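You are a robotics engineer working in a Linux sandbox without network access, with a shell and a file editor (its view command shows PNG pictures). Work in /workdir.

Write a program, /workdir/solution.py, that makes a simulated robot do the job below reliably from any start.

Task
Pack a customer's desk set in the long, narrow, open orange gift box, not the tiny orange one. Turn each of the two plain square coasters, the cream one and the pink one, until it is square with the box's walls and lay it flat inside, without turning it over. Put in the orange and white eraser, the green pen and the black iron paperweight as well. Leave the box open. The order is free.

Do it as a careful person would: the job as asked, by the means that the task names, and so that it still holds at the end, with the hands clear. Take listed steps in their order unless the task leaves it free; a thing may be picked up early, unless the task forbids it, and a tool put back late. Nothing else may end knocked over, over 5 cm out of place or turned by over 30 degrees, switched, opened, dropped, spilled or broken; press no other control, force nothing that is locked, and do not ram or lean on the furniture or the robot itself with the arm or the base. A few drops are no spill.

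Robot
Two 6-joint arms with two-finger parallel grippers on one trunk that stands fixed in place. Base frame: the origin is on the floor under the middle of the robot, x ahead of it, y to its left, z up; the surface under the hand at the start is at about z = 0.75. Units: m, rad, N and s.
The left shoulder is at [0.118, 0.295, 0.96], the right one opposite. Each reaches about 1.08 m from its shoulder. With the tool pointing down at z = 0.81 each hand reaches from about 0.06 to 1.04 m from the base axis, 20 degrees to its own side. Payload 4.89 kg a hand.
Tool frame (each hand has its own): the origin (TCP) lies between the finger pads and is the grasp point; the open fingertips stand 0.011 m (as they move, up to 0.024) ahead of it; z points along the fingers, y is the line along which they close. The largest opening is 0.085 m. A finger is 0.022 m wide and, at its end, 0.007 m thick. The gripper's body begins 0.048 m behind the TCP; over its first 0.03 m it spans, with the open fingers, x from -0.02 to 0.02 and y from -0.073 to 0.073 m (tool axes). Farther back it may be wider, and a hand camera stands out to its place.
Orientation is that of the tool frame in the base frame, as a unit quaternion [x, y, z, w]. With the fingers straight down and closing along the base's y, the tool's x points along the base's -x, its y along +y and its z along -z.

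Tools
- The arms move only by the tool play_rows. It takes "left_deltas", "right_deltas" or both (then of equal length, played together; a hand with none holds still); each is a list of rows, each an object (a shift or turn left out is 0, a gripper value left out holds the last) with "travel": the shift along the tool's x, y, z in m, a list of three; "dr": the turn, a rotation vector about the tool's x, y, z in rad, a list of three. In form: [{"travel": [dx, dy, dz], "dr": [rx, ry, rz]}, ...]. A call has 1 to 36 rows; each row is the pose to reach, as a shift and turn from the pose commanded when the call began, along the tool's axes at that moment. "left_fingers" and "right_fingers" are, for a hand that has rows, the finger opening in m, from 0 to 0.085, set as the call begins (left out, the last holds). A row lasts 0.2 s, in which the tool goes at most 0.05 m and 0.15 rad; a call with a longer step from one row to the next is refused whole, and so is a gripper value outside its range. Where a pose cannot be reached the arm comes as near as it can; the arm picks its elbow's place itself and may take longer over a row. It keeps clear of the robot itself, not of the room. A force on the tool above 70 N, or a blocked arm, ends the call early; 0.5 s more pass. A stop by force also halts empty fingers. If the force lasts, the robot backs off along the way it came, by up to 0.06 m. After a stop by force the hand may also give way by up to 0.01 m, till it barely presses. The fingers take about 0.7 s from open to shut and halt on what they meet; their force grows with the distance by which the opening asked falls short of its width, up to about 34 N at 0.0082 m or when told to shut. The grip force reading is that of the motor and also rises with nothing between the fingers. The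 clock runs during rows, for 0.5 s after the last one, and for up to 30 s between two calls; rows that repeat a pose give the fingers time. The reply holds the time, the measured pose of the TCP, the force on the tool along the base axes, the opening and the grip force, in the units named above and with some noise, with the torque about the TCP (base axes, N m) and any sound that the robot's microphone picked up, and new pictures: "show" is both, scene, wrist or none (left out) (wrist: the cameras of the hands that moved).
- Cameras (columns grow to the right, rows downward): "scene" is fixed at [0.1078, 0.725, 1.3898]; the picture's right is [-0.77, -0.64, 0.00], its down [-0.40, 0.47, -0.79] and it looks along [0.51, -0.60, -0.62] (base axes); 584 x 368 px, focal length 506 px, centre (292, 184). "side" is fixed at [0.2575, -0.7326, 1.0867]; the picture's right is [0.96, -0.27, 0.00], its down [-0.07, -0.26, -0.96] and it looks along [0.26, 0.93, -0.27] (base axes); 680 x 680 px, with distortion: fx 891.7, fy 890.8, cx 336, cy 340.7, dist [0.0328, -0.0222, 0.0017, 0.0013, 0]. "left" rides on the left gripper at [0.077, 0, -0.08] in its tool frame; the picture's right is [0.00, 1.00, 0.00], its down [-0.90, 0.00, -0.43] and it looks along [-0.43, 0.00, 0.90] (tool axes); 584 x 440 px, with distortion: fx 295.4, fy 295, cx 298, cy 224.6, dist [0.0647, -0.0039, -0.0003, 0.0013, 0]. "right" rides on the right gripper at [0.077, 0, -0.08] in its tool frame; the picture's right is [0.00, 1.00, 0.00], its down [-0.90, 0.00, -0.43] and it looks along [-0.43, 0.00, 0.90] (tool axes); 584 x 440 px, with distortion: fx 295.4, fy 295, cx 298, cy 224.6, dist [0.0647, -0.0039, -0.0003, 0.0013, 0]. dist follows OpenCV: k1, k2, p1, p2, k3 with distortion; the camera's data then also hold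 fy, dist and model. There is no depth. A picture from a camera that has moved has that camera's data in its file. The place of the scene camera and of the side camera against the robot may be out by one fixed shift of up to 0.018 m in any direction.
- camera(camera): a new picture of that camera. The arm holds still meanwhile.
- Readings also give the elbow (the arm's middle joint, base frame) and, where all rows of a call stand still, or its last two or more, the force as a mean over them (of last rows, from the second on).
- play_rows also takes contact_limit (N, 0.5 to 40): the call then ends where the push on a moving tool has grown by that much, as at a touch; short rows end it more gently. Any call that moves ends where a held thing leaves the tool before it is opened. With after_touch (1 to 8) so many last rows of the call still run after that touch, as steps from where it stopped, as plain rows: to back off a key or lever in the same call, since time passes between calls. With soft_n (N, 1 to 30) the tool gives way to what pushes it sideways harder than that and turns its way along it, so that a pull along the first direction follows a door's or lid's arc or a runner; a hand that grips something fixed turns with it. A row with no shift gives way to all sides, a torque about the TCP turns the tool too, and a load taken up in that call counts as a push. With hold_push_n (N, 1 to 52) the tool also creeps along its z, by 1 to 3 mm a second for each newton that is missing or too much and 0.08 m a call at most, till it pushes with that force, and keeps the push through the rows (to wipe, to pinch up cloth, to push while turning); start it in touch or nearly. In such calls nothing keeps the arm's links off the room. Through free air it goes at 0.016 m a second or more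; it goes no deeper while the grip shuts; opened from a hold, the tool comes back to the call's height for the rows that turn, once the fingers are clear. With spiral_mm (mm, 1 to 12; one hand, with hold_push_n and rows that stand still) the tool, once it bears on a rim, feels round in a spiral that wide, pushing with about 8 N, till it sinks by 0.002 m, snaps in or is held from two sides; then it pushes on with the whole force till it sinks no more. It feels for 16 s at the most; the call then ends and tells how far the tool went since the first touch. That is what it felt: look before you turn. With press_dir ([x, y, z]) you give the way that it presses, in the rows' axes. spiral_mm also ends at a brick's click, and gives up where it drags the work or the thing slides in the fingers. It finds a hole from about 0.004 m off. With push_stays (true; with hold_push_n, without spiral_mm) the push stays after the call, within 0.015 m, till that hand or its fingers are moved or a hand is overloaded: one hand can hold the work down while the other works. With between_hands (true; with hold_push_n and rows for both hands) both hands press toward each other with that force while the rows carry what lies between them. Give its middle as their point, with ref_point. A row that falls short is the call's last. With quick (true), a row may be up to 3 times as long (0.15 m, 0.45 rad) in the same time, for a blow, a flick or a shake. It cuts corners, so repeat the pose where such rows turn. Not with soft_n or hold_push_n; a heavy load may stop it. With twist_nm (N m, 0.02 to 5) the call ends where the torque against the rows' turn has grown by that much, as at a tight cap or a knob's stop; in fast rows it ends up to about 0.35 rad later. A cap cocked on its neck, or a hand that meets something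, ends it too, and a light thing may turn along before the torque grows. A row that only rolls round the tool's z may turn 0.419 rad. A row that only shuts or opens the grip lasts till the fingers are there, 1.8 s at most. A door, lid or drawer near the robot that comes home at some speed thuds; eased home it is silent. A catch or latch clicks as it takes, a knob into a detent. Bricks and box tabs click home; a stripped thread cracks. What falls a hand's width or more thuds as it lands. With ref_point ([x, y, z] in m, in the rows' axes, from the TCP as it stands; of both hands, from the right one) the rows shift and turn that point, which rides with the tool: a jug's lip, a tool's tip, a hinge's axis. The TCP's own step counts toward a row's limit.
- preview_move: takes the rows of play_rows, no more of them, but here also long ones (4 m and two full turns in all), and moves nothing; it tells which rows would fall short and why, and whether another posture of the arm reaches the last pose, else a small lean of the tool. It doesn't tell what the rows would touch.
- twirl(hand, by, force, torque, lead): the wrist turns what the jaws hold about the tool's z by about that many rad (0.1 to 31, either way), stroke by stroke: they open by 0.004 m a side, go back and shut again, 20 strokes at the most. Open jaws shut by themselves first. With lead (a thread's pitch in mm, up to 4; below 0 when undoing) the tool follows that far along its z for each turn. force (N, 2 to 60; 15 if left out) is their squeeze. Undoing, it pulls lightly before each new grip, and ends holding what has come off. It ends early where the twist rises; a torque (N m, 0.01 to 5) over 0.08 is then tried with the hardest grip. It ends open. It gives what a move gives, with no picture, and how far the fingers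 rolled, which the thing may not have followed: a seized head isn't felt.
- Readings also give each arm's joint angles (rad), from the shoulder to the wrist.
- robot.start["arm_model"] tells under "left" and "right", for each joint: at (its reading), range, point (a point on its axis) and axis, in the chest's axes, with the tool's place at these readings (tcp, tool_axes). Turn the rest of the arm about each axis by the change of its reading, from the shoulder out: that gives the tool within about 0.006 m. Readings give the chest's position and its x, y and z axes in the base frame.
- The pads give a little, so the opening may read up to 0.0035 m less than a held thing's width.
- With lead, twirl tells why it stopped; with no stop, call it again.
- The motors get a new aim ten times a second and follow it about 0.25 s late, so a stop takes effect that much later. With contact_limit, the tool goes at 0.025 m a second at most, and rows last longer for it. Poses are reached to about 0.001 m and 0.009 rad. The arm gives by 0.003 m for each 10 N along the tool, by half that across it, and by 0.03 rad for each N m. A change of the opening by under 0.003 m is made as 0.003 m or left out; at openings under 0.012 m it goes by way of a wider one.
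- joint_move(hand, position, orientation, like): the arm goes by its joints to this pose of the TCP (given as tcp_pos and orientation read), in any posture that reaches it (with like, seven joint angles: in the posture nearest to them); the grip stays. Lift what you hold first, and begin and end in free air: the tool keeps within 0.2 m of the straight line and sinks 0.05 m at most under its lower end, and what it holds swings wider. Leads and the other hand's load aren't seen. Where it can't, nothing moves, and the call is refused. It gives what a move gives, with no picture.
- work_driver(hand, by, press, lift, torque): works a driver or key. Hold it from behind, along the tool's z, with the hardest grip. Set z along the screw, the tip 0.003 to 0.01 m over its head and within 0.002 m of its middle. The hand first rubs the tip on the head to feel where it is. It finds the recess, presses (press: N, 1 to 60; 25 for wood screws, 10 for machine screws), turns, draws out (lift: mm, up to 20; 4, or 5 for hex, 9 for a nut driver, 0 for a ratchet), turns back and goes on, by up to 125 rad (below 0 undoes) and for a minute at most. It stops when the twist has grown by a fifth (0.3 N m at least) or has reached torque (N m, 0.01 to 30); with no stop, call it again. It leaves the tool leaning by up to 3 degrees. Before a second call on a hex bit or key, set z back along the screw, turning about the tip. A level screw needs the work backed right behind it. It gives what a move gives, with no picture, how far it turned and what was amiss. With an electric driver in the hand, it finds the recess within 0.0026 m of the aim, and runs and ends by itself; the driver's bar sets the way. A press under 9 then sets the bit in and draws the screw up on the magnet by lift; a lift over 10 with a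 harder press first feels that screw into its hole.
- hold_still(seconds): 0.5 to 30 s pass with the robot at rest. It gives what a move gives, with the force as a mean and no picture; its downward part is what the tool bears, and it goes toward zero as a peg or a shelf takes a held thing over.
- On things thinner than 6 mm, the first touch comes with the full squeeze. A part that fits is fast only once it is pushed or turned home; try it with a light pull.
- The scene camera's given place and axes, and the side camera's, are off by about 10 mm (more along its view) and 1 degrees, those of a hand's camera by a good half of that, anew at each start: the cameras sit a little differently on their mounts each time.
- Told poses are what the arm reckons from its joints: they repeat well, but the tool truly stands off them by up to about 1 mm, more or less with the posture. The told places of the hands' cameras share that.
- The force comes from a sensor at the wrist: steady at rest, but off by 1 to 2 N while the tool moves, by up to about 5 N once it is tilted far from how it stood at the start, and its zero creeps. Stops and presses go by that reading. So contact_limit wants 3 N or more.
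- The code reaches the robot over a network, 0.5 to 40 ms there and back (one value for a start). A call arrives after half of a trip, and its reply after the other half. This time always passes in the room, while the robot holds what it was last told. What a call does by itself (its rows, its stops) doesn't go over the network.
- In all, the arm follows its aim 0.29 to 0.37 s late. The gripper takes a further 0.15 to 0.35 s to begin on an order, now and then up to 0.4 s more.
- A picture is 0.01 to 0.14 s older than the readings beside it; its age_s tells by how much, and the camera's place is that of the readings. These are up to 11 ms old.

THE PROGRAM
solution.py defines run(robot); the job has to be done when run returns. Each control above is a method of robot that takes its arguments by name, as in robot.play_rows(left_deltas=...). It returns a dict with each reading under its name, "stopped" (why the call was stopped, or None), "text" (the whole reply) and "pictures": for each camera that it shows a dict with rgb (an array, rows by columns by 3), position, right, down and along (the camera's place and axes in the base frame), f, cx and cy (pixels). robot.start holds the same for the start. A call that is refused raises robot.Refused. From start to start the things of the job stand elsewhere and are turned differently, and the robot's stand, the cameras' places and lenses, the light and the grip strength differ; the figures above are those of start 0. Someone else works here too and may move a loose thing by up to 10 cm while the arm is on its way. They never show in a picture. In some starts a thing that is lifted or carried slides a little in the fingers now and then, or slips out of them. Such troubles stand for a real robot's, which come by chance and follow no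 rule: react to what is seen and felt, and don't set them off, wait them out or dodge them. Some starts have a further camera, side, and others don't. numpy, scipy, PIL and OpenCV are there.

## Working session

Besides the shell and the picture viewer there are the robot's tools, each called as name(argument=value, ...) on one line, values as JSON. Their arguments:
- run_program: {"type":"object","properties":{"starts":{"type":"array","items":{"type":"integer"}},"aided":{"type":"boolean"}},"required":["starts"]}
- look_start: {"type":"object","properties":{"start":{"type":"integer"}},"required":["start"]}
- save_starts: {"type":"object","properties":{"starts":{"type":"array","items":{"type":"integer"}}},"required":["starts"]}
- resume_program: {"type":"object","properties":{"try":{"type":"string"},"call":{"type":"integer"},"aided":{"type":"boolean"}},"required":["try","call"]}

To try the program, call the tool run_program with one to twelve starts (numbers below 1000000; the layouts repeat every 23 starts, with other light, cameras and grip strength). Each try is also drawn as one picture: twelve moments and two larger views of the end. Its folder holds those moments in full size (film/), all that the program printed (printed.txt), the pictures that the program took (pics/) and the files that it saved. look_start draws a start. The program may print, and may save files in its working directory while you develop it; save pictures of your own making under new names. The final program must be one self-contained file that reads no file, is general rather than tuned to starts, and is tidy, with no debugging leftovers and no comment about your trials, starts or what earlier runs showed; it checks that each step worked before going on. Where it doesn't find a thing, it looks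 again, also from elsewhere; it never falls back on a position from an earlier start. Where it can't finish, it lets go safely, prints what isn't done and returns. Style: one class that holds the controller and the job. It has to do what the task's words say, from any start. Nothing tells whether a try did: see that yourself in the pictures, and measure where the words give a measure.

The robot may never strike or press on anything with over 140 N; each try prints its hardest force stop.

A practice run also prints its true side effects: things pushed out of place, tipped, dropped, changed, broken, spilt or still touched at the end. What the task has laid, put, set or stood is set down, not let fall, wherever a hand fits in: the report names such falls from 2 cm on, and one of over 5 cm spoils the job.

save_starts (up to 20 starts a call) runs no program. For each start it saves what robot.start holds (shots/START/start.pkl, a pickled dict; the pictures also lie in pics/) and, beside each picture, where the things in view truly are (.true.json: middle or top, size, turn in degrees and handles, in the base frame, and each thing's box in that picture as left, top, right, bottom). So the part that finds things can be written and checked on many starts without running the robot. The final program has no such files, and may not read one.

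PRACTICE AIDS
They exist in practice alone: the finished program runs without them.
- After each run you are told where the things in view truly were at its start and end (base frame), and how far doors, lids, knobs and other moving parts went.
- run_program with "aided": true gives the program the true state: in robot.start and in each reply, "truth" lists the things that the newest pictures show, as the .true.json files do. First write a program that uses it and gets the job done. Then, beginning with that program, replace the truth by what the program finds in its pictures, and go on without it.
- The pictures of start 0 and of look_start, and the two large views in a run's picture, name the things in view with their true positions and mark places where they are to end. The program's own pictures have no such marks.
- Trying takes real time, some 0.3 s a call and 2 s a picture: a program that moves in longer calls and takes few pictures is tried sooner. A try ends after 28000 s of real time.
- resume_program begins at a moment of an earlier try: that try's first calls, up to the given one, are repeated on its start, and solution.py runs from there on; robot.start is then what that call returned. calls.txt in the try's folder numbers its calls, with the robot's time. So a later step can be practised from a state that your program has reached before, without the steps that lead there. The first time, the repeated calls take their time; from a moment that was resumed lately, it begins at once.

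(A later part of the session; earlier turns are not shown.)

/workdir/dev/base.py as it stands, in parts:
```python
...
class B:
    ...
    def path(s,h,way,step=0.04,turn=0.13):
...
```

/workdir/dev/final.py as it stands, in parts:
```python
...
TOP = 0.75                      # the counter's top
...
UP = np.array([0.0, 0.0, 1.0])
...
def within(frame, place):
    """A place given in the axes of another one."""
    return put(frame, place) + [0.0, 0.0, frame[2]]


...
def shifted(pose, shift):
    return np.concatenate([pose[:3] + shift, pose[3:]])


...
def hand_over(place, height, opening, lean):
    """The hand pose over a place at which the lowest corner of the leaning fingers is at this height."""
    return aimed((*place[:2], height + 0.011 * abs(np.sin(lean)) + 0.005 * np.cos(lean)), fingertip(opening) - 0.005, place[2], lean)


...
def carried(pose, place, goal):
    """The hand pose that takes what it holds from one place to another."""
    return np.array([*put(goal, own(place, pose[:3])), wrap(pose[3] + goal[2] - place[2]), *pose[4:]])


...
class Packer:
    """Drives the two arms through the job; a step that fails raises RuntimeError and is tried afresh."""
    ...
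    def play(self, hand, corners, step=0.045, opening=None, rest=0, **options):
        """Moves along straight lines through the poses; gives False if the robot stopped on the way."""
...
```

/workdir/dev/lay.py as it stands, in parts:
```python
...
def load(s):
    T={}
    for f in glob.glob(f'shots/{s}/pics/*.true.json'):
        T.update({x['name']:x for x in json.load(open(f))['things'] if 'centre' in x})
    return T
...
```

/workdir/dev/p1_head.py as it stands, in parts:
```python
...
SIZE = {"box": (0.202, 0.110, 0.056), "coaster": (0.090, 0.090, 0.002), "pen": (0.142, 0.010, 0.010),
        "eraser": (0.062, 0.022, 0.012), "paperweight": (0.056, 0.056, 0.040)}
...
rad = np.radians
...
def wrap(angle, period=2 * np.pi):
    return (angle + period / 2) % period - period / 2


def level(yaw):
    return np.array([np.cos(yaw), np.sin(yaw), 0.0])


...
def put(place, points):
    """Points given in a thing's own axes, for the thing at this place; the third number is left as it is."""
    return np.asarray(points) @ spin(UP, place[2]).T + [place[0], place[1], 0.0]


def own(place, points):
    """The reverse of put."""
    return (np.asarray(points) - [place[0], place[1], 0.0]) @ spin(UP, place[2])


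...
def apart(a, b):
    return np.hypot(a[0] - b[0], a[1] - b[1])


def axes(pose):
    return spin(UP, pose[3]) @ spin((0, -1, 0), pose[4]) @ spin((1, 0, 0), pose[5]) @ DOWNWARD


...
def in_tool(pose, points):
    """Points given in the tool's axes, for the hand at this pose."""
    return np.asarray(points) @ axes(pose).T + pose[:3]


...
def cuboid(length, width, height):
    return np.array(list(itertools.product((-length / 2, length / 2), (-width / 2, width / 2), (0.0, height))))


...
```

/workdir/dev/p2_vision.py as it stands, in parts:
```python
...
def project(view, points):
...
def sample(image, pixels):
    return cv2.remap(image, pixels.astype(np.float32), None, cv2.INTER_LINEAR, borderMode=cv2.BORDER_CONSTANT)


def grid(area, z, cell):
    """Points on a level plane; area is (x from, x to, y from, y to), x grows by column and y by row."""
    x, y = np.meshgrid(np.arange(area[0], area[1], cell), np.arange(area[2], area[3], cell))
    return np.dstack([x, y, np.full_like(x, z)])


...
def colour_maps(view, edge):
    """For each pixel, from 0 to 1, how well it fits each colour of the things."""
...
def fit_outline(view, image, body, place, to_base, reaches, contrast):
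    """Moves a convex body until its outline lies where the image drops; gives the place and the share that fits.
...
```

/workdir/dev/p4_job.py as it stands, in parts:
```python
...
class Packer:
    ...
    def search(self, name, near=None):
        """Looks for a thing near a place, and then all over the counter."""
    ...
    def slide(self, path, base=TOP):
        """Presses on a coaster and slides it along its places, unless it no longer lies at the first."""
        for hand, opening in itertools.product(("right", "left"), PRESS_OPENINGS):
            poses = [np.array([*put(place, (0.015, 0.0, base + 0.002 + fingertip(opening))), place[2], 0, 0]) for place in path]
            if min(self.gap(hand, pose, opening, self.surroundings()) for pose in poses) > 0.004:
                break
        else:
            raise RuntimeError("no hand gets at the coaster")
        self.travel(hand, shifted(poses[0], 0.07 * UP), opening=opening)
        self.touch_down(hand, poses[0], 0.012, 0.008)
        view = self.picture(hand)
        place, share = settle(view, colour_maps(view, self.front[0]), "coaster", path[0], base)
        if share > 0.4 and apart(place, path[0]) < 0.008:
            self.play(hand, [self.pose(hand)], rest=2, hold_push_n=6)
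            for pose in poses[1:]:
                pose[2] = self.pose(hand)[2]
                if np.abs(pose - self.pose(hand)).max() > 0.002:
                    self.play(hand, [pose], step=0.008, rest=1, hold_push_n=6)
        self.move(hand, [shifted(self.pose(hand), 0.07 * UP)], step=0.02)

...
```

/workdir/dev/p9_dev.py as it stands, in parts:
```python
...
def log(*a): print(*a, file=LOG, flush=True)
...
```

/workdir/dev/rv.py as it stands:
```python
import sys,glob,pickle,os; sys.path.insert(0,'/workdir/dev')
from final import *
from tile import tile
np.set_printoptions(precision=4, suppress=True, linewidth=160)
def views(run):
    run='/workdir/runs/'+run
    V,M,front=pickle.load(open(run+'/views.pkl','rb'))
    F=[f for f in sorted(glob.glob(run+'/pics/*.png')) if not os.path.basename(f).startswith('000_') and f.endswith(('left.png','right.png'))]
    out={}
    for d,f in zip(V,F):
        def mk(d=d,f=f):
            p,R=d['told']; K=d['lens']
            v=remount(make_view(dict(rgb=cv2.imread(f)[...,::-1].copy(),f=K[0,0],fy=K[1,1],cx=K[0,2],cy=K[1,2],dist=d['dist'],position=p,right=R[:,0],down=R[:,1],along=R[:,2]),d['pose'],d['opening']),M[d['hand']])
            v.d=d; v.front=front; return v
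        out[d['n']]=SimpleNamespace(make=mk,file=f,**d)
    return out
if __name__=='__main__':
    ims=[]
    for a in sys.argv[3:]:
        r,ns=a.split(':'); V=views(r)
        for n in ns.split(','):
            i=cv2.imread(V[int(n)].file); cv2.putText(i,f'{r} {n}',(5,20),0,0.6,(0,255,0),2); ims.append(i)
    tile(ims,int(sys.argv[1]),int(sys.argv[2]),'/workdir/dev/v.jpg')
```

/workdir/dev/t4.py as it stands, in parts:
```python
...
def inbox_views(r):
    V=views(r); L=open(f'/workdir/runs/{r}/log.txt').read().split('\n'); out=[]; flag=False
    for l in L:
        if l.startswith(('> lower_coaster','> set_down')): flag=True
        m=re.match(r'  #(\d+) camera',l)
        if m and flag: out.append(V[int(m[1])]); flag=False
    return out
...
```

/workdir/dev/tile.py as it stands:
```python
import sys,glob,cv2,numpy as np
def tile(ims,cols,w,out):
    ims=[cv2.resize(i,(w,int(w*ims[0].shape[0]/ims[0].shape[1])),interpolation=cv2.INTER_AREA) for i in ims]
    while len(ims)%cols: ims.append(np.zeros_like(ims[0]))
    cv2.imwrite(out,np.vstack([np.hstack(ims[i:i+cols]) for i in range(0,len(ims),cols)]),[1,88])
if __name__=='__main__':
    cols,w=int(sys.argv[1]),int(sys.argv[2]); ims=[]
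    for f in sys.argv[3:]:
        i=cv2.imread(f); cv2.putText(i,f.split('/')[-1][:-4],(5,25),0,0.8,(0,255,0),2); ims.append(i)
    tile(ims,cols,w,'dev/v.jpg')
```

```bash
cd /workdir/dev; cat > sl.py <<'E'
from rv import *
import re
for run in sorted(sum((glob.glob(f'/workdir/runs/{a}*') for a in sys.argv[1:]),[])):
    V,_,_=pickle.load(open(run+'/views.pkl','rb')); V={d['n']:d for d in V}; L=open(run+'/log.txt').read().split('\n'); out=[]
    for i,l in enumerate(L):
        if l.startswith('> slide'):
            cams=[int(m[1]) for x in L[i:i+40] if (m:=re.match(r'  #(\d+) camera',x))][:2]
            j=[k for k,x in enumerate(L) if x.startswith(f'  #{cams[-1]} camera')][0]
            S=[x for x in L[i:j] if 'hold_push' in x]
            if not S: out.append('skip'); continue
            def pose(x):
                m=re.search(r'\} \[([^\]]*)\] \[([^\]]*)\]',x); return np.array([*map(float,m[1].split()[:2]),rad(float(m[2].split()[0]))])
            a,b=pose(S[0]),pose(S[-1]); w=float(re.search(r' w ([\d.]+)',S[0])[1])
            A,B=V[cams[0]]['truth'],V[cams[1]]['truth']
            n=min((n for n in A if 'coaster' in n),key=lambda n:apart(A[n]['centre'],a))
            if n not in B: out.append('?'); continue
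            pa,pb=[np.array([*T[n]['centre'][:2],rad(T[n]['yaw'])]) for T in (A,B)]
            want=put(b,own(a,pa*[1,1,0]))-pa*[1,1,0]
            out.append('w%.0f %.0f/%.0fmm %.0f/%.0f°%s'%(w*1000,1000*apart(pa,pb),1000*np.hypot(*want[:2]),np.degrees(wrap(pb[2]-pa[2])),np.degrees(b[2]-a[2]),'!' if any('70 N' in x for x in S) else ''))
    print(run[-11:],' | '.join(out))
E
python3 sl.py 009 010 011 | cut -c1-250
```

```text
/009_start0 w36 63/67mm -7/-9° | w36 67/79mm -8/-8°
/010_start1 w37 71/74mm 6/6° | w36 128/136mm -11/-16° | w36 7/7mm 0/-4°
010_start12 w37 57/60mm 13/15° | w36 93/100mm -17/-20°
010_start14 w36 23/24mm -1/-1° | w36 26/31mm 2/17° | w36 5/5mm 1/15° | w36 1/1mm 0/14° | w37 1/1mm 1/15° | w36 0/1mm 0/13° | w36 0/0mm 0/13° | w36 1/1mm 0/13° | w36 1/0mm 1/13° | w36 1/1mm 1/12° | w36 0/1mm 0/12° | w36 1/2mm 1/11° | w36 1/1mm 1/10° |
/010_start2 w36 51/53mm -4/-4° | w37 143/152mm 2/2° | w36 8/7mm 0/0°
011_start26 w61 28/26mm -7/-24° | w61 2/1mm -4/-16° | w60 122/136mm 19/23° | w60 13/11mm 1/4°
011_start27 w61 125/136mm 2/2° | w60 8/8mm 0/-0° | w61 127/139mm 28/35° | w61 10/11mm 3/7°
011_start28 w61 108/117mm -11/-12° | w61 1/2mm 0/-1°! | w61 4/5mm 0/-1° | w60 111/121mm 32/41° | w60 8/8mm 3/9°
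011_start29 skip | w60 63/71mm -28/-42° | w61 7/7mm -1/-13° | w60 144/158mm 0/2° | w60 9/9mm 1/1°
011_start30 w61 67/72mm -4/-5° | w61 68/73mm 9/11°
011_start31 w60 64/65mm 11/12° | w60 93/97mm 22/26°
011_start32 w60 49/51mm -12/-15° | w61 13/11mm -3/-10° | w60 109/115mm -28/-30° | w60 5/5mm -1/-2°
011_start33 w61 73/77mm -10/-11° | w60 125/130mm -28/-34°
011_start34 w60 57/62mm 6/7° | w60 42/44mm -16/-19°
011_start36 w60 17/18mm -2/-6° | w60 69/76mm -3/-1° | w60 6/6mm 1/2°
011_start37 w61 22/23mm -1/-1° | w61 23/33mm 1/17°! | w61 10/10mm 1/17°
011_start38 skip | w61 76/80mm -22/-26° | w61 124/135mm 12/15° | w61 10/9mm 0/3°
```

```bash
cd /workdir; sed -n '56,65p' runs/011_start28/calls.txt; sed -n '89,95p' runs/011_start37/calls.txt; cp solution.py dev/sol_011.py
cat dev/final.py > solution.py; cat >> solution.py <<'E'

def run(robot):
    P = Packer(robot); h = "right"; np.set_printoptions(precision=4, suppress=True)
    print(robot.start["text"][:700])
    p = P.pose(h); g = p.copy(); g[0] = 0.4925; g[3:] = 0
    for k in range(6):
        ok = P.play(h, [g if k % 2 == 0 else p], step=0.008, rest=1, hold_push_n=6)
        r = P.reading; print(k, r["t"], P.pose(h), r["right_ft_force"], r["right_torque"], r["right_width"], r["stopped"])
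        if not ok: print(r["text"][:900]); break
E
```

```text
56 94.5 s play_rows
57 96.8 s play_rows
58 97.8 s play_rows
59 97.8 s camera
60 99.1 s play_rows
61 100.1 s play_rows
62 101.2 s play_rows
63 102.1 s play_rows
64 103.5 s play_rows
65 105.2 s play_rows
89 161.8 s camera
90 163.2 s play_rows
91 164.3 s play_rows
92 167.2 s play_rows
93 169.0 s play_rows
94 170.6 s play_rows
95 172.3 s play_rows
```

resume_program(try="011_start28", call=62)

```text
start 28: the program ran to its end; ended at 107 s after 6 calls; force stops 0; side effects: coaster is still touched; picture: runs/012_start28/film.png
truly, at the start (base frame, m): cream pulp coaster middle [0.598, -0.065, 0.751], turned 139.0 degrees; small persimmon gift box top [0.539, -0.252, 0.753], turned -177.0 degrees; pink pulp coaster middle [0.593, 0.067, 0.751], turned -78.0 degrees; pen middle [0.53, 0.22, 0.755], turned 1.0 degrees; eraser middle [0.584, 0.154, 0.756], turned 118.0 degrees; iron paperweight middle [0.794, 0.259, 0.77], turned 57.0 degrees; orange trinket box lid middle [0.758, -0.223, 0.857], turned -88.0 degrees; orange trinket box middle [0.832, -0.22, 0.841], turned -88.0 degrees; large persimmon gift box lid middle [0.79, -0.255, 0.794], turned -89.0 degrees; scroll letter envelope pack middle [0.927, 0.428, 0.967], turned -90.0 degrees; grass greeting card pack middle [0.635, 0.36, 0.753], turned -91.0 degrees; vine greeting card pack middle [0.75, 0.42, 0.753], turned -88.0 degrees; lozenge letter envelope pack middle [0.927, 0.267, 0.967], turned -90.0 degrees; large persimmon gift box middle [0.79, -0.255, 0.784], turned -89.0 degrees; small persimmon gift box middle [0.539, -0.252, 0.778], turned -177.0 degrees; blossom letter envelope pack middle [0.927, -0.041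, 0.967], turned -90.0 degrees
truly, at the end (base frame, m): cream pulp coaster middle [0.598, -0.065, 0.751], turned 139.0 degrees; small persimmon gift box top [0.539, -0.252, 0.753], turned -177.0 degrees; pink pulp coaster middle [0.483, 0.066, 0.751], turned -89.0 degrees; pen middle [0.53, 0.22, 0.755], turned 1.0 degrees; eraser middle [0.584, 0.154, 0.756], turned 118.0 degrees; iron paperweight middle [0.794, 0.259, 0.77], turned 57.0 degrees; lozenge greeting card pack middle [0.79, 0.05, 0.753], turned -89.0 degrees; small persimmon gift box middle [0.539, -0.252, 0.778], turned -177.0 degrees; grass greeting card pack middle [0.635, 0.36, 0.753], turned -91.0 degrees; wave greeting card pack middle [0.532, 0.61, 0.753], turned -90.0 degrees; orange trinket box lid middle [0.758, -0.223, 0.857], turned -88.0 degrees; twelfth counter door middle [0.472, 0.018, 0.373], turned to 0.0 degrees (shut 0.0, open 100.0); blossom greeting card pack middle [0.632, 0.65, 0.753], turned -87.0 degrees; fern greeting card pack middle [0.53, 0.85, 0.753], turned -90.0 degrees; vine greeting card pack middle [0.75, 0.42, 0.753], turned -88.0 degrees; large persimmon gift box middle [0.79, -0.255, 0.784], turned -89.0 degrees
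truly, parts that move: twelfth counter door turns from 0 (shut) to 100 (open) degrees: 0 at the start, 0 to 0 on the way, 0 at the end
t: 101.2
left_tcp_pos: [0.4005, 0.6501, 1.1005]
left_orientation: [0.001, 1.0, 0.0, -0.002]
left_ft_force: [-0.4, 0.2, 0.3]
left_torque: [-0.03, -0.05, 0.0]
left_width: 0.0853
left_grip_force: 0.0
left_joint angles: [-0.925, -0.241, 0.0, 1.888, 1.644, 1.573, -0.927]
left_elbow: [0.0038, 0.3349, 1.3731]
right_tcp_pos: [0.4975, 0.0667, 0.7711]
right_orientation: [0.0, 1.0, 0.0, -0.002]
right_ft_force: [-1.1, 0.4, 5.8]
right_torque: [0.13, -0.12, 0.09]
right_width: 0.0607
right_grip_force: 0.8
right_joint angles: [0.632, 0.675, 0.0, 1.686, 2.358, 1.569, 0.632]
right_elbow: [0.2702, -0.2579, 1.2918]
right joints allow a turn about the tool's z of: [2.269, -3.665]
chest position: [-0.0001, 0.0, 0
0 102.2 [ 0.4941  0.0669  0.7713 -0.004   0.004   0.    ] [1.5, -0.4, 6.1] [-0.03, -0.02, 0.02] 0.0607 None
1 103.3 [ 0.495   0.0665  0.7711 -0.002  -0.008  -0.    ] [-3.4, 0.0, 7.0] [0.1, -0.1, 0.02] 0.0607 None
2 104.3 [ 0.4947  0.0666  0.7713 -0.004   0.002  -0.002 ] [1.3, -0.3, 4.9] [0.08, -0.08, -0.01] 0.0605 None
3 105.3 [ 0.4952  0.0664  0.7711  0.004  -0.006   0.004 ] [-2.1, -0.4, 6.3] [-0.06, 0.0, -0.05] 0.0607 None
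4 106.4 [ 0.4945  0.0669  0.7712  0.004   0.006  -0.    ] [1.8, -0.4, 6.2] [-0.06, -0.08, 0.01] 0.0607 None
5 107.4 [ 0.4951  0.067   0.7711 -0.004  -0.006  -0.002 ] [-3.0, 0.3, 7.0] [0.0, -0.02, 0.04] 0.0607 None
```

```bash
cd /workdir; cat dev/final.py > solution.py; cat >> solution.py <<'E'

def run(robot):
    P = Packer(robot); h = "right"; np.set_printoptions(precision=4, suppress=True)
    def truth():
        t = robot.camera(camera=h)["truth"]; t = t.get("things", t) if isinstance(t, dict) else t
        t = [x for x in t if x["name"].startswith("pink pulp")][0]
        return np.array([*t["centre"][:2], rad(t["yaw"])])
    for opening, lean, push in ((0.06, 0, 6), (0.06, 0, 14), (0.036, 0, 6), (0.036, 0, 14), (0.05, 8, 6), (0.05, 8, 14)):
        P.play(h, [shifted(P.pose(h), 0.02 * UP)], step=0.01)
        P.play(h, [P.pose(h)], opening=opening)
        c = truth(); c[2] = wrap(c[2], np.pi / 2)
        p = hand_over(within(c, (0.012, 0, 0)), TOP + 0.002, opening, rad(lean))
        P.play(h, [shifted(p, 0.015 * UP)]); P.play(h, [shifted(p, -0.005 * UP)], step=0.002, contact_limit=3)
        P.play(h, [P.pose(h)], rest=3, hold_push_n=push); p[2] = P.pose(h)[2]
        out = "w%.3f l%d f%d T%s:" % (opening, lean, push, P.reading["right_torque"]); stops = 0
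        here = c
        for there in ((0.51, 0.066, 0), (0.51, 0.066, 0.35), (0.51, 0.066, 0), (0.56, 0.066, 0.5), (0.51, 0.066, 0)):
            a = truth(); g = carried(p, c, np.array(there))
            stops += not P.play(h, [g], step=0.008, rest=1, hold_push_n=push)
            b = truth(); out += " %.0f/%.0f %.0f/%.0f |" % (1000 * apart(a, b), 1000 * apart(here, there), np.degrees(wrap(b[2] - a[2])), np.degrees(there[2] - here[2])); here = there
        for k in range(24):
            stops += not P.play(h, [carried(p, c, np.array([0.5 - 0.02 * (k % 2), 0.066, 0]))], step=0.008, rest=1, hold_push_n=push)
        print(out, "stops", stops)
E
```

```text
(no output)
```

resume_program(try="011_start28", call=62, aided=true)

```text
start 28: the program ran to its end; ended at 445 s after 270 calls; force stops 0; side effects: coaster is still touched; picture: runs/013_start28/film.png
truly, at the start (base frame, m): cream pulp coaster middle [0.598, -0.065, 0.751], turned 139.0 degrees; small persimmon gift box top [0.539, -0.252, 0.753], turned -177.0 degrees; pink pulp coaster middle [0.593, 0.067, 0.751], turned -78.0 degrees; pen middle [0.53, 0.22, 0.755], turned 1.0 degrees; eraser middle [0.584, 0.154, 0.756], turned 118.0 degrees; iron paperweight middle [0.794, 0.259, 0.77], turned 57.0 degrees; orange trinket box lid middle [0.758, -0.223, 0.857], turned -88.0 degrees; orange trinket box middle [0.832, -0.22, 0.841], turned -88.0 degrees; large persimmon gift box lid middle [0.79, -0.255, 0.794], turned -89.0 degrees; scroll letter envelope pack middle [0.927, 0.428, 0.967], turned -90.0 degrees; grass greeting card pack middle [0.635, 0.36, 0.753], turned -91.0 degrees; vine greeting card pack middle [0.75, 0.42, 0.753], turned -88.0 degrees;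 lozenge letter envelope pack middle [0.927, 0.267, 0.967], turned -90.0 degrees; large persimmon gift box middle [0.79, -0.255, 0.784], turned -89.0 degrees; small persimmon gift box middle [0.539, -0.252, 0.778], turned -177.0 degrees; blossom letter envelope pack middle [0.927, -0.041, 0.967], turned -90.0 degrees
truly, at the end (base frame, m): cream pulp coaster middle [0.598, -0.065, 0.751], turned 139.0 degrees; small persimmon gift box top [0.539, -0.252, 0.753], turned -177.0 degrees; pink pulp coaster middle [0.479, 0.069, 0.751], turned -95.0 degrees; pen middle [0.53, 0.22, 0.755], turned 1.0 degrees; eraser middle [0.584, 0.154, 0.756], turned 118.0 degrees; iron paperweight middle [0.794, 0.259, 0.77], turned 57.0 degrees; lozenge greeting card pack middle [0.79, 0.05, 0.753], turned -89.0 degrees; small persimmon gift box middle [0.539, -0.252, 0.778], turned -177.0 degrees; grass greeting card pack middle [0.635, 0.36, 0.753], turned -91.0 degrees; wave greeting card pack middle [0.532, 0.61, 0.753], turned -90.0 degrees; orange trinket box lid middle [0.758, -0.223, 0.857], turned -88.0 degrees; twelfth counter door middle [0.472, 0.018, 0.373], turned to 0.0 degrees (shut 0.0, open 100.0); blossom greeting card pack middle [0.632, 0.65, 0.753], turned -87.0 degrees; fern greeting card pack middle [0.53, 0.85, 0.753], turned -90.0 degrees; vine greeting card pack middle [0.75, 0.42, 0.753], turned -88.0 degrees; large persimmon gift box middle [0.79, -0.255, 0.784], turned -89.0 degrees
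truly, parts that move: twelfth counter door turns from 0 (shut) to 100 (open) degrees: 0 at the start, 0 to 0 on the way, 0 at the end
w0.060 l0 f6 T[-0.08, -0.15, 0.0]: 23/25 -1/-1 | 0/0 1/20 | 0/0 -1/-20 | 48/50 24/29 | 43/50 -21/-29 | stops 0
w0.060 l0 f14 T[-0.15, -0.08, 0.01]: 17/19 -3/-4 | 1/0 1/20 | 0/0 -1/-20 | 43/50 22/29 | 39/50 -20/-29 | stops 0
w0.036 l0 f6 T[-0.14, 0.04, 0.02]: 27/28 -3/-3 | 1/0 1/20 | 1/0 -1/-20 | 49/50 23/29 | 45/50 -17/-29 | stops 0
w0.036 l0 f14 T[-0.09, 0.05, 0.0]: 26/27 -5/-5 | 1/0 1/20 | 0/0 -1/-20 | 44/50 19/29 | 40/50 -17/-29 | stops 0
w0.050 l8 f6 T[0.04, -0.09, 0.02]: 24/27 -2/-2 | 2/0 1/20 | 0/0 -1/-20 | 44/50 18/29 | 44/50 -21/-29 | stops 0
w0.050 l8 f14 T[-0.07, 0.04, 0.01]: 31/35 2/3 | 0/0 1/20 | 1/0 -1/-20 | 41/50 12/29 | 37/50 -16/-29 | stops 0
```

```bash
cd /workdir; cat > solution.py <<'E'
def run(robot):
    print([l for l in robot.start["text"].split("\n") if not l.startswith(("left", "chest"))])
E
python3 - <<'E'
import cv2,glob
fs=sorted(glob.glob('/workdir/runs/011_start28/pics/*'));print(len(fs),fs[:3])
E
```

```text
74 ['/workdir/runs/011_start28/pics/000_left.json', '/workdir/runs/011_start28/pics/000_left.png', '/workdir/runs/011_start28/pics/000_right.json']
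```

resume_program(try="011_start28", call=63)

```text
start 28: the program ran to its end; ended at 102 s after 0 calls; force stops 1, the hardest at 70 N; side effects: coaster is still touched; picture: runs/014_start28/film.png
truly, at the start (base frame, m): cream pulp coaster middle [0.598, -0.065, 0.751], turned 139.0 degrees; small persimmon gift box top [0.539, -0.252, 0.753], turned -177.0 degrees; pink pulp coaster middle [0.593, 0.067, 0.751], turned -78.0 degrees; pen middle [0.53, 0.22, 0.755], turned 1.0 degrees; eraser middle [0.584, 0.154, 0.756], turned 118.0 degrees; iron paperweight middle [0.794, 0.259, 0.77], turned 57.0 degrees; orange trinket box lid middle [0.758, -0.223, 0.857], turned -88.0 degrees; orange trinket box middle [0.832, -0.22, 0.841], turned -88.0 degrees; large persimmon gift box lid middle [0.79, -0.255, 0.794], turned -89.0 degrees; scroll letter envelope pack middle [0.927, 0.428, 0.967], turned -90.0 degrees; grass greeting card pack middle [0.635, 0.36, 0.753], turned -91.0 degrees; vine greeting card pack middle [0.75, 0.42, 0.753], turned -88.0 degrees; lozenge letter envelope pack middle [0.927, 0.267, 0.967], turned -90.0 degrees; large persimmon gift box middle [0.79, -0.255, 0.784], turned -89.0 degrees; small persimmon gift box middle [0.539, -0.252, 0.778], turned -177.0 degrees; blossom letter envelope pack middle [0.927, -0.041, 0.967], turned -90.0 degrees
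truly, at the end (base frame, m): cream pulp coaster middle [0.598, -0.065, 0.751], turned 139.0 degrees; small persimmon gift box top [0.539, -0.252, 0.753], turned -177.0 degrees; pink pulp coaster middle [0.485, 0.066, 0.751], turned -89.0 degrees; pen middle [0.53, 0.22, 0.755], turned 1.0 degrees; eraser middle [0.584, 0.154, 0.756], turned 118.0 degrees; iron paperweight middle [0.794, 0.259, 0.77], turned 57.0 degrees; lozenge greeting card pack middle [0.79, 0.05, 0.753], turned -89.0 degrees; small persimmon gift box middle [0.539, -0.252, 0.778], turned -177.0 degrees; grass greeting card pack middle [0.635, 0.36, 0.753], turned -91.0 degrees; wave greeting card pack middle [0.532, 0.61, 0.753], turned -90.0 degrees; orange trinket box lid middle [0.758, -0.223, 0.857], turned -88.0 degrees; twelfth counter door middle [0.472, 0.018, 0.373], turned to 0.0 degrees (shut 0.0, open 100.0); blossom greeting card pack middle [0.632, 0.65, 0.753], turned -87.0 degrees; fern greeting card pack middle [0.53, 0.85, 0.753], turned -90.0 degrees; large persimmon gift box middle [0.79, -0.255, 0.784], turned -89.0 degrees; vine greeting card pack middle [0.75, 0.42, 0.753], turned -88.0 degrees
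truly, parts that move: twelfth counter door turns from 0 (shut) to 100 (open) degrees: 0 at the start, 0 to 0 on the way, 0 at the end
['t: 102.1', 'right_tcp_pos: [0.4967, 0.0664, 0.7713]', 'right_orientation: [0.001, 1.0, 0.001, -0.003]', 'right_ft_force: [-1.1, 0.0, 2.3]', 'right_torque: [-0.05, -0.07, 0.0]', 'right_width: 0.0605', 'right_grip_force: 0.1', 'right_joint angles: [0.632, 0.674, 0.0, 1.688, 2.358, 1.566, 0.632]', 'right_elbow: [0.2702, -0.2579, 1.2918]', "right joints allow a turn about the tool's z of: [2.269, -3.665]", 'stops so far: 1, the hardest at 70 N', 'stopped in row 2 (right hand): the force on the tool passed its limit at 70 N (the readings are from after the stop); the commanded pose is now the measured one']
```

```bash
cd /workdir/dev; cat > t5.py <<'E'
from t4 import *
ims=[]
for r in sys.argv[1:]:
    d=inbox_views(r)[-1]; v=d.make(); maps=colour_maps(v,v.front[0])
    P=put(d.box,grid((-.115,.115,-.07,.07),TOP+.012,.001)); px=project(v,P)
    im=sample(v.rgb,px)[...,::-1]
    m=np.dstack([sample(maps[k],px) for k in ('white','green','orange')])*255
    ims.append(np.vstack([im,m.astype(np.uint8)]))
tile(ims,6,230,'v.jpg')
E
python3 t5.py 009_start0 010_start1 010_start2 010_start14 011_start27 011_start29 011_start30 011_start31 011_start32 011_start33 011_start34 011_start38 && echo ok
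```

```text
ok
```

View /workdir/dev/v.jpg

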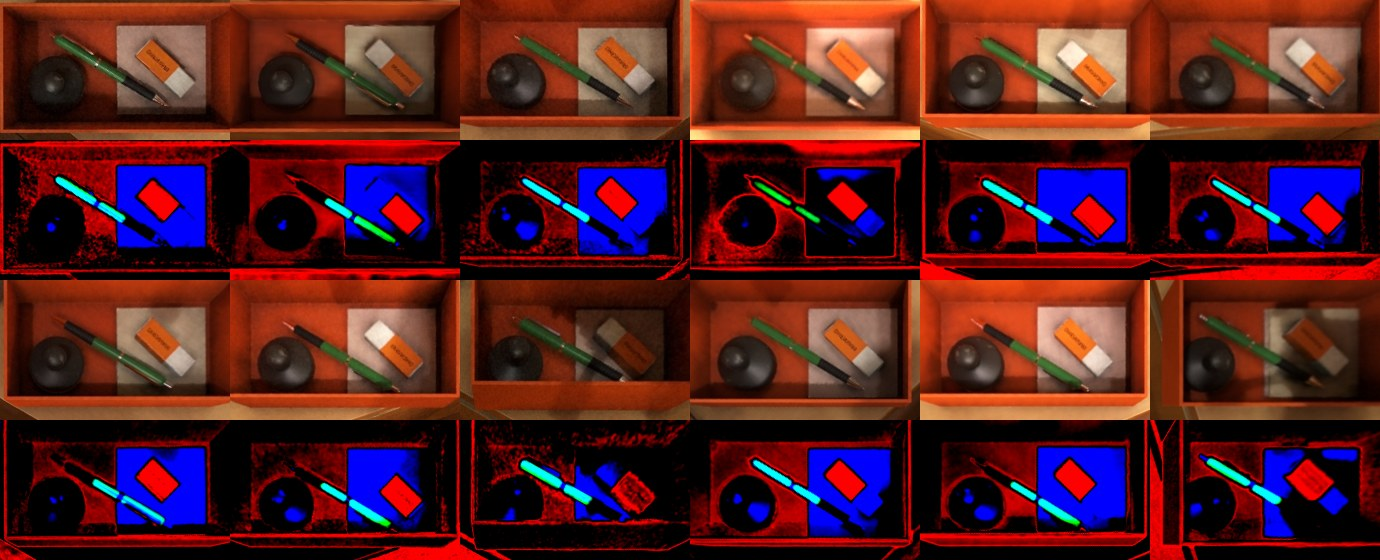

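```bash
cd /workdir/dev; cat > t6.py <<'E'
from rv import *
import re
rng=np.random.default_rng(0)
def hover_views(r):
    V=views(r); L=open(f'/workdir/runs/{r}/log.txt').read().split('\n'); out=[]; flag=None
    for l in L:
        if l.startswith('> pick'): nm=l.split()[2]
        if l.startswith('< pick'): flag=nm
        if l.startswith(('> set_down','> let_go')): flag=None
        m=re.match(r'  #(\d+) camera',l)
        if m and flag: out.append((flag,V[int(m[1])])); flag=None
    return out
R={}
for r in [os.path.basename(x) for x in sorted(glob.glob('/workdir/runs/01[01]_*'))]:
    for nm,d in hover_views(r):
        v=d.make(); t=d.truth['small persimmon gift box']; tb=np.array([*t['centre'][:2],rad(t['yaw'])])
        def fit(p): return fit_outline(v,v.glow,cuboid(*SIZE['box']),p,lambda at,pts:put(at,pts)+TOP*UP,(0.005,0.003,0.003),0.08)
        q,sh=fit(d.box); e=own(tb,q)[:2]*1000
        fs=[]
        for k in range(20):
            a=rng.uniform(0,7); p=d.box+[*(rng.uniform(.02,.1)*level(a)[:2]),rng.normal()*.1*(k%2)]; q2,s2=fit(p); fs.append(s2 if apart(p,q2)<.005 else 0)
        R.setdefault(nm,[]).append('%s %.2f(%.0f,%.0f)%.2f'%(r[9:],sh,*e,max(fs)))
for k,x in R.items(): print(k,' | '.join(x))
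E
python3 t6.py
```

```text
paperweight 1 0.45(-1,-1)0.05 | 12 0.52(-1,-0)0.38 | 14 0.55(0,-1)0.01 | 2 0.53(0,2)0.32 | 26 0.52(-0,0)0.09 | 27 0.52(-0,0)0.20 | 28 0.59(1,0)0.03 | 29 0.47(-0,1)0.26 | 30 0.47(1,-0)0.33 | 31 0.33(0,-0)0.03 | 32 0.50(-0,-0)0.37 | 33 0.30(3,-0)0.18 | 34 0.41(1,-0)0.12 | 36 0.46(-0,-0)0.34 | 37 0.66(-1,1)0.11 | 38 0.60(0,-0)0.31
eraser 1 0.49(0,-0)0.11 | 12 0.46(-1,0)0.03 | 14 0.67(1,-1)0.03 | 2 0.49(-1,1)0.07 | 26 0.38(33,0)0.18 | 27 0.59(-0,-0)0.13 | 29 0.50(-1,1)0.01 | 30 0.50(1,-0)0.15 | 31 0.68(-0,-1)0.20 | 32 0.66(-0,-1)0.38 | 33 0.48(0,0)0.21 | 34 0.56(0,1)0.19 | 36 0.57(-1,1)0.31 | 37 0.58(-1,1)0.31 | 38 0.42(-0,-1)0.02
pen 1 0.37(0,-0)0.07 | 14 0.50(0,-1)0.26 | 2 0.41(-1,1)0.19 | 26 0.57(-1,0)0.14 | 27 0.52(-0,0)0.38 | 29 0.47(-1,1)0.18 | 30 0.46(0,-0)0.15 | 31 0.54(-0,-1)0.32 | 32 0.50(-0,-0)0.10 | 33 0.36(-1,0)0.03 | 34 0.51(-0,1)0.25 | 36 0.34(-1,1)0.07 | 37 0.36(-0,1)0.18 | 38 0.54(0,-0)0.40
```

```bash
cd /workdir; for d in runs/011_start*; do grep -m1 "find box" $d/log.txt | cut -c1-200; grep "calibrate" $d/log.txt | sed 's/.*, //' | tr '\n' ' '; done; python3 dev/rv.py 2 560 011_start27:$(grep "camera right" runs/011_start27/log.txt | head -1 | sed 's/ *#\([0-9]*\).*/\1/') 011_start37:$(grep "camera right" runs/011_start37/log.txt | head -1 | sed 's/ *#\([0-9]*\).*/\1/') && echo ok
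```

```text
   find box [ 0.5375 -0.3323  1.6071] q0.96  [ 0.5363 -0.3014  1.607 ] q0.27 
5319) 3551)    find box [ 0.5399 -0.2944  1.2509] q0.93 err(-1.1 -0.4 -0.3) [ 0.5479 -0.2701  1.252 ] q0.26 err(6.9 23.9 -0.3)
4325) 2097)    find box [ 0.5373 -0.2507  0.0594] q0.84 err(-1.7 1.3 0.4) [ 0.5658 -0.249   0.0584] q0.35 err(26.8 3.0 0.3) [ 0.499  -0.2529  0.0584] q0.29 err(-40.0 -0.9 0.3)
4961) 3560)    find box [ 0.5109 -0.2818  1.6681] q0.88 err(0.9 0.2 -0.4)
4130) 2249)    find box [ 0.5608 -0.2935  1.0428] q0.98 err(-0.2 -0.5 -0.3) [ 0.573  -0.2725  1.0421] q0.28 err(12.0 20.5 -0.3)
4835) 4193)    find box [ 0.4776 -0.2948  1.9066] q0.83  [ 0.491  -0.3335  1.908 ] q0.24 
4975) 4823)    find box [ 0.5492 -0.3305  1.0685] q0.92  [ 0.5633 -0.3049  1.0696] q0.24 
5350) 3243)    find box [ 0.5612 -0.2409  2.3111] q0.95 err(-0.8 0.1 -0.6) [ 0.5826 -0.2643  2.3129] q0.27 err(20.6 -23.3 -0.5) [ 0.5429 -0.2209  2.31  ] q0.27 err(-19.1 20.1 -0.6)
4687) 4260)    find box [ 0.6101 -0.2339  1.9682] q0.90 err(-1.9 -0.9 -0.2)
3368) 708)    find box [ 0.5983 -0.2934  1.7116] q0.91 err(-0.7 -0.4 0.1)
5247) 2250)    find box [ 0.5864 -0.3594  1.5561] q0.95 err(-0.6 -1.4 0.2) [ 0.5857 -0.4138  1.5575] q0.27 err(-1.3 -55.8 0.2)
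4937) 2384)    find box [ 0.5916 -0.3016  0.3025] q0.88 err(-0.4 -0.6 0.3) [ 0.6206 -0.2926  0.303 ] q0.29 err(28.6 8.4 0.4) [ 0.5675 -0.3091  0.3043] q0.28 err(-24.5 -8.1 0.4)
4039) 2997) ok
```

View /workdir/dev/v.jpg

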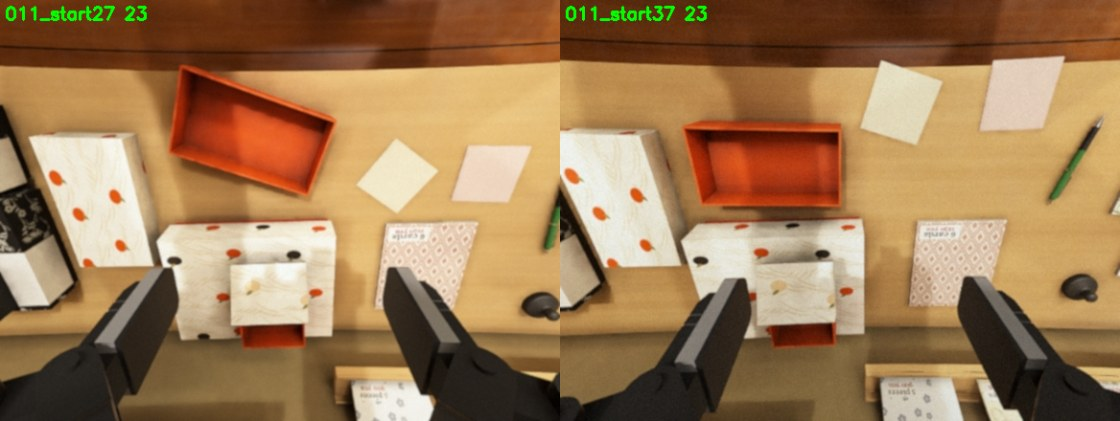

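```bash
cd /workdir; for d in runs/011_start*; do echo -n "${d: -2}: "; grep "inhand" $d/log.txt | sed 's/ *inhand//; s/box.*//' | tr '\n' ' '; echo; done; for r in 28 29; do grep -A9 "> lower_coaster" runs/011_start$r/log.txt | grep "^  #\|^> low" | cut -c1-150; done
```

```text
26:  [0.0509 0.0004 0.0056]   [ 0.0515 -0.0003 -0.0077]  
27:  [0.0542 0.0004 0.    ]   [0.0519 0.001  0.0086]  
28:  [ 0.0576 -0.0002  0.0203]   [0.0436 0.0022 0.0293]  
29:  [ 0.0614 -0.0012 -0.005 ]   [ 0.0546 -0.0021  0.0071]  
30:  [0.0507 0.002  0.0133]   [0.0499 0.0006 0.0143]  
31:  [ 0.0508  0.0003 -0.0048]   [0.0507 0.001  0.0142]  
32:  [ 0.0499  0.0015 -0.0039]   [0.0505 0.0012 0.0033]  
33:  [ 0.0506 -0.0008 -0.007 ]   [ 0.0564 -0.0006 -0.0056]  
34:  [ 0.0521  0.0008 -0.0007]   [ 0.0521 -0.0006 -0.0089]  
36:  [ 0.0512 -0.0024 -0.0102]   [ 0.0511 -0.002  -0.0098]  
37:  [ 0.0502  0.0018 -0.002 ]   [ 0.0494  0.0023 -0.0074]  
38:  [ 0.0522 -0.0014  0.0097]   [ 0.0602 -0.0009  0.0158]  
> lower_coaster [ 0.6287 -0.2467  0.754 ] 0.06200172370252277
  #97 touch_down<lower_coaster r 6 t159 {'contact_limit': 5} [ 0.556  -0.2503  0.835 ] [-87.   1.  45.] F [-3.7, 0.3, -1.7] w 0.002 g 19.9  
  #98 touch_down<lower_coaster r 9 t161 {'contact_limit': 3} [ 0.5563 -0.2493  0.8232] [-87.   1.  45.] F [-3.4, 0.3, -1.7] w 0.002 g 19.5 stopped in 
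  #99 move<fingers r 1 t163 {'right_fingers': 0.03} [ 0.5562 -0.2493  0.8232] [-87.   1.  45.] F [-3.6, 0.1, -1.7] w 0.03 g 0.0  
  #100 lower_coaster<w r 9 t165 {'contact_limit': 5} [ 0.5467 -0.2501  0.7874] [-86.   0.  20.] F [-1.8, -0.1, -0.9] w 0.03 g 0.0  
  #101 lower_coaster<w r 1 t166 {'contact_limit': 5} [ 0.5341 -0.2504  0.7872] [-86.   0.  20.] F [-1.6, 0.6, -0.2] w 0.03 g 0.0  
  #102 move<lower_coaster r 2 t170 {'contact_limit': 8} [ 0.5342 -0.2511  0.8676] [-86.   0.  20.] F [-1.4, -0.1, -1.0] w 0.03 g 0.1  
  #103 move<travel l 20 t175  [0.3985 0.6493 1.1002] [ 0.  0. -0.] F [-0.2, 0.6, 0.5] w 0.0853 g 0.0  
  #104 move<travel r 19 t179 {'right_fingers': 0.085} [ 0.5782 -0.2515  0.9662] [  0. -10.   0.] F [-0.3, -0.5, -0.2] w 0.0853 g 0.1  
> lower_coaster [ 0.6291 -0.2465  0.756 ] 0.061547471112627816
  #153 touch_down<lower_coaster r 6 t261 {'contact_limit': 5} [ 0.5663 -0.2513  0.8266] [-88.   1.  45.] F [-3.0, -0.3, -1.4] w 0.002 g 19.8  
  #154 touch_down<lower_coaster r 8 t262 {'contact_limit': 3} [ 0.567  -0.2518  0.8239] [-88.   1.  45.] F [-3.7, -0.1, -1.2] w 0.002 g 19.4 stopped i
  #155 move<fingers r 1 t264 {'right_fingers': 0.03} [ 0.567  -0.2518  0.824 ] [-87.   1.  45.] F [-4.0, 0.2, -1.6] w 0.03 g 0.1  
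  #156 lower_coaster<w r 9 t266 {'contact_limit': 5} [ 0.5469 -0.2526  0.7892] [-87.   0.  20.] F [-0.5, 0.0, -0.2] w 0.03 g 0.0  
  #157 lower_coaster<w r 1 t268 {'contact_limit': 5} [ 0.5354 -0.2535  0.7892] [-87.   0.  20.] F [-1.3, 0.6, -0.6] w 0.03 g 0.0  
  #158 move<lower_coaster r 2 t271 {'contact_limit': 8} [ 0.5345 -0.2542  0.8686] [-87.   0.  20.] F [-2.2, 0.4, -1.3] w 0.03 g 0.1  
  #159 move<travel l 20 t276  [0.3988 0.6493 1.1001] [-0. -0. -0.] F [-0.4, 0.6, 0.3] w 0.0853 g 0.0  
  #160 move<travel r 19 t280 {'right_fingers': 0.085} [ 0.5787 -0.2524  0.9669] [  0. -10.   0.] F [-0.4, -0.1, 1.1] w 0.0848 g 0.0  
> lower_coaster [ 0.5019 -0.1916  0.754 ] 1.668459627967823
  #90 touch_down<lower_coaster r 7 t161 {'contact_limit': 5} [ 0.5082 -0.2667  0.8367] [ 6. -0. 45.] F [-1.1, -2.1, 0.7] w 0.0019 g 18.0  
  #91 touch_down<lower_coaster r 8 t164 {'contact_limit': 3} [ 0.5087 -0.2669  0.8241] [ 6. -0. 45.] F [-1.1, -1.1, 1.2] w 0.0022 g 18.3 stopped in ro
  #92 move<fingers r 1 t165 {'right_fingers': 0.03} [ 0.5087 -0.2669  0.8241] [ 6. -0. 45.] F [-0.8, -1.5, 0.6] w 0.03 g 0.1  
  #93 lower_coaster<w r 9 t168 {'contact_limit': 5} [ 0.5091 -0.2732  0.787 ] [ 5. -0. 20.] F [-0.6, -1.0, 0.1] w 0.03 g 0.1  
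  #94 lower_coaster<w r 1 t169 {'contact_limit': 5} [ 0.5102 -0.2849  0.7867] [ 5.  0. 20.] F [-0.4, -0.8, 0.3] w 0.03 g 0.0  
  #95 move<lower_coaster r 2 t173 {'contact_limit': 8} [ 0.5105 -0.2849  0.8669] [ 5.  0. 20.] F [-0.1, -0.5, -0.1] w 0.03 g 0.0  
  #96 move<travel l 21 t178  [0.4004 0.6504 1.0995] [-0.  0. -0.] F [-0.2, -0.3, 0.0] w 0.0851 g 0.0  
  #97 move<travel r 8 t180 {'right_fingers': 0.085} [ 0.5493 -0.2816  0.9668] [  0. -10.   0.] F [0.0, -0.4, 0.0] w 0.0851 g 0.0  
> lower_coaster [ 0.5015 -0.1886  0.756 ] 1.6657371025053072
  #159 touch_down<lower_coaster r 6 t290 {'contact_limit': 5} [ 0.5057 -0.2587  0.8343] [ 5.  1. 45.] F [-0.7, -1.5, 0.3] w 0.0019 g 18.4  
  #160 touch_down<lower_coaster r 8 t292 {'contact_limit': 3} [ 0.506  -0.259   0.8254] [ 5.  0. 45.] F [-0.4, -1.4, 0.8] w 0.0019 g 18.0 stopped in r
  #161 move<fingers r 1 t294 {'right_fingers': 0.03} [ 0.5059 -0.259   0.8255] [ 5.  0. 45.] F [-0.3, -1.4, 0.6] w 0.03 g 0.1  
  #162 lower_coaster<w r 9 t296 {'contact_limit': 5} [ 0.5072 -0.2708  0.7889] [ 6. -0. 20.] F [-0.2, -0.3, 1.0] w 0.03 g 0.0  
  #163 lower_coaster<w r 1 t297 {'contact_limit': 5} [ 0.5081 -0.282   0.789 ] [ 6. -0. 20.] F [-0.1, -0.6, 0.7] w 0.03 g 0.0  
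  #164 move<lower_coaster r 2 t301 {'contact_limit': 8} [ 0.5082 -0.2824  0.8686] [ 6.  0. 20.] F [-0.2, -0.7, 0.2] w 0.03 g 0.0  
  #165 move<travel l 21 t306  [0.3997 0.6498 1.101 ] [ 0.  0. -0.] F [-0.3, -0.3, -0.1] w 0.0851 g 0.1  
  #166 move<travel r 8 t308 {'right_fingers': 0.085} [ 0.5484 -0.2776  0.9669] [ -0. -10.   0.] F [0.1, -0.2, 0.1] w 0.0851 g 0.0  
```

```bash
cd /workdir/dev; cat > t7.py <<'E'
from rv import *
import re
def watch_views(r):
    V=views(r); L=open(f'/workdir/runs/{r}/log.txt').read().split('\n'); out=[]; flag=None
    for l in L:
        if l.startswith('> watch_coaster'): flag=True
        m=re.match(r'  #(\d+) camera',l)
        if m and flag: last=V[int(m[1])]
        if l.startswith('   inhand'): out.append((last,np.array(l.split('[')[1].split(']')[0].split(),float))); flag=None
    return out
if __name__=='__main__':
  ims=[]
  for r in [os.path.basename(x) for a in sys.argv[1:] for x in sorted(glob.glob(f'/workdir/runs/{a}*'))]:
    o=r[9:]
    for d,m in watch_views(r):
        t=max((t for n,t in d.truth.items() if 'coaster' in n),key=lambda t:t['centre'][2])
        c=(np.array(t['centre'])-d.other[:3])@axes(d.other); v=d.make(); held=d.other
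        place,share=fit_outline(v,-v.warm,cuboid(*SIZE["coaster"])-0.001*UP,(0.051,0,0),lambda at,p:in_tool(held,put(at,p)[:,[1,2,0]]),(0.02,0.012,0.006,0.003,0.003),0.06)
        o+=' | true %s meas %s sh%.2f'%((c[[2,0,1]]*1000).round(1),(m[:2]*1000).round(1),share)
        if r[9:] in('28','38'):
            im=cv2.imread(d.file); px=project(v,in_tool(held,put(place,cuboid(.09,.09,0))[:,[1,2,0]])); cv2.polylines(im,[cv2.convexHull(px.astype(np.int32))],1,(0,255,0),1); ims.append(im[60:340,120:460])
    print(o)
  if ims: tile(ims,4,340,'v.jpg')
E
python3 t7.py 011_
```

```text
26 | true [49.8 -0.5  0.2] meas [50.9  0.4] sh0.92 | true [50.4 -1.6 -0.2] meas [51.5 -0.3] sh0.94
27 | true [53.6  0.  -0. ] meas [54.2  0.4] sh0.94 | true [51.1  0.3  0.2] meas [51.9  1. ] sh0.93
28 | true [52.6 -0.7  0.3] meas [57.6 -0.2] sh0.62 | true [52.4 -1.8  0.1] meas [43.6  2.2] sh0.57
29 | true [60.8 -0.6 -0.6] meas [61.4 -1.2] sh0.95 | true [54.4 -1.1 -0.3] meas [54.6 -2.1] sh0.93
30 | true [51.6  0.6 -0.3] meas [50.7  2. ] sh0.91 | true [51.4 -0.1  0.2] meas [49.9  0.6] sh0.82
31 | true [51.2 -0.5 -0. ] meas [50.8  0.3] sh0.94 | true [51.1  0.5  0.4] meas [50.7  1. ] sh0.95
32 | true [50.3  0.9 -0.5] meas [49.9  1.5] sh0.91 | true [50.4 -0.  -0.3] meas [50.5  1.2] sh0.60
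33 | true [50.4 -0.7  0. ] meas [50.6 -0.8] sh0.94 | true [57.1 -0.2 -0.2] meas [56.4 -0.6] sh0.88
34 | true [52.8  0.6  0.8] meas [52.1  0.8] sh0.95 | true [53.3 -1.2  0.1] meas [52.1 -0.6] sh0.95
36 | true [51.  -1.4 -0. ] meas [51.2 -2.4] sh0.95 | true [51.8 -0.9 -0.1] meas [51.1 -2. ] sh0.93
37 | true [51.   1.2 -0.4] meas [50.2  1.8] sh0.89 | true [50.3  1.9  0.5] meas [49.4  2.3] sh0.90
38 | true [50.6  0.4  0.7] meas [52.2 -1.4] sh0.75 | true [57.3  1.   0.5] meas [60.2 -0.9] sh0.70
```

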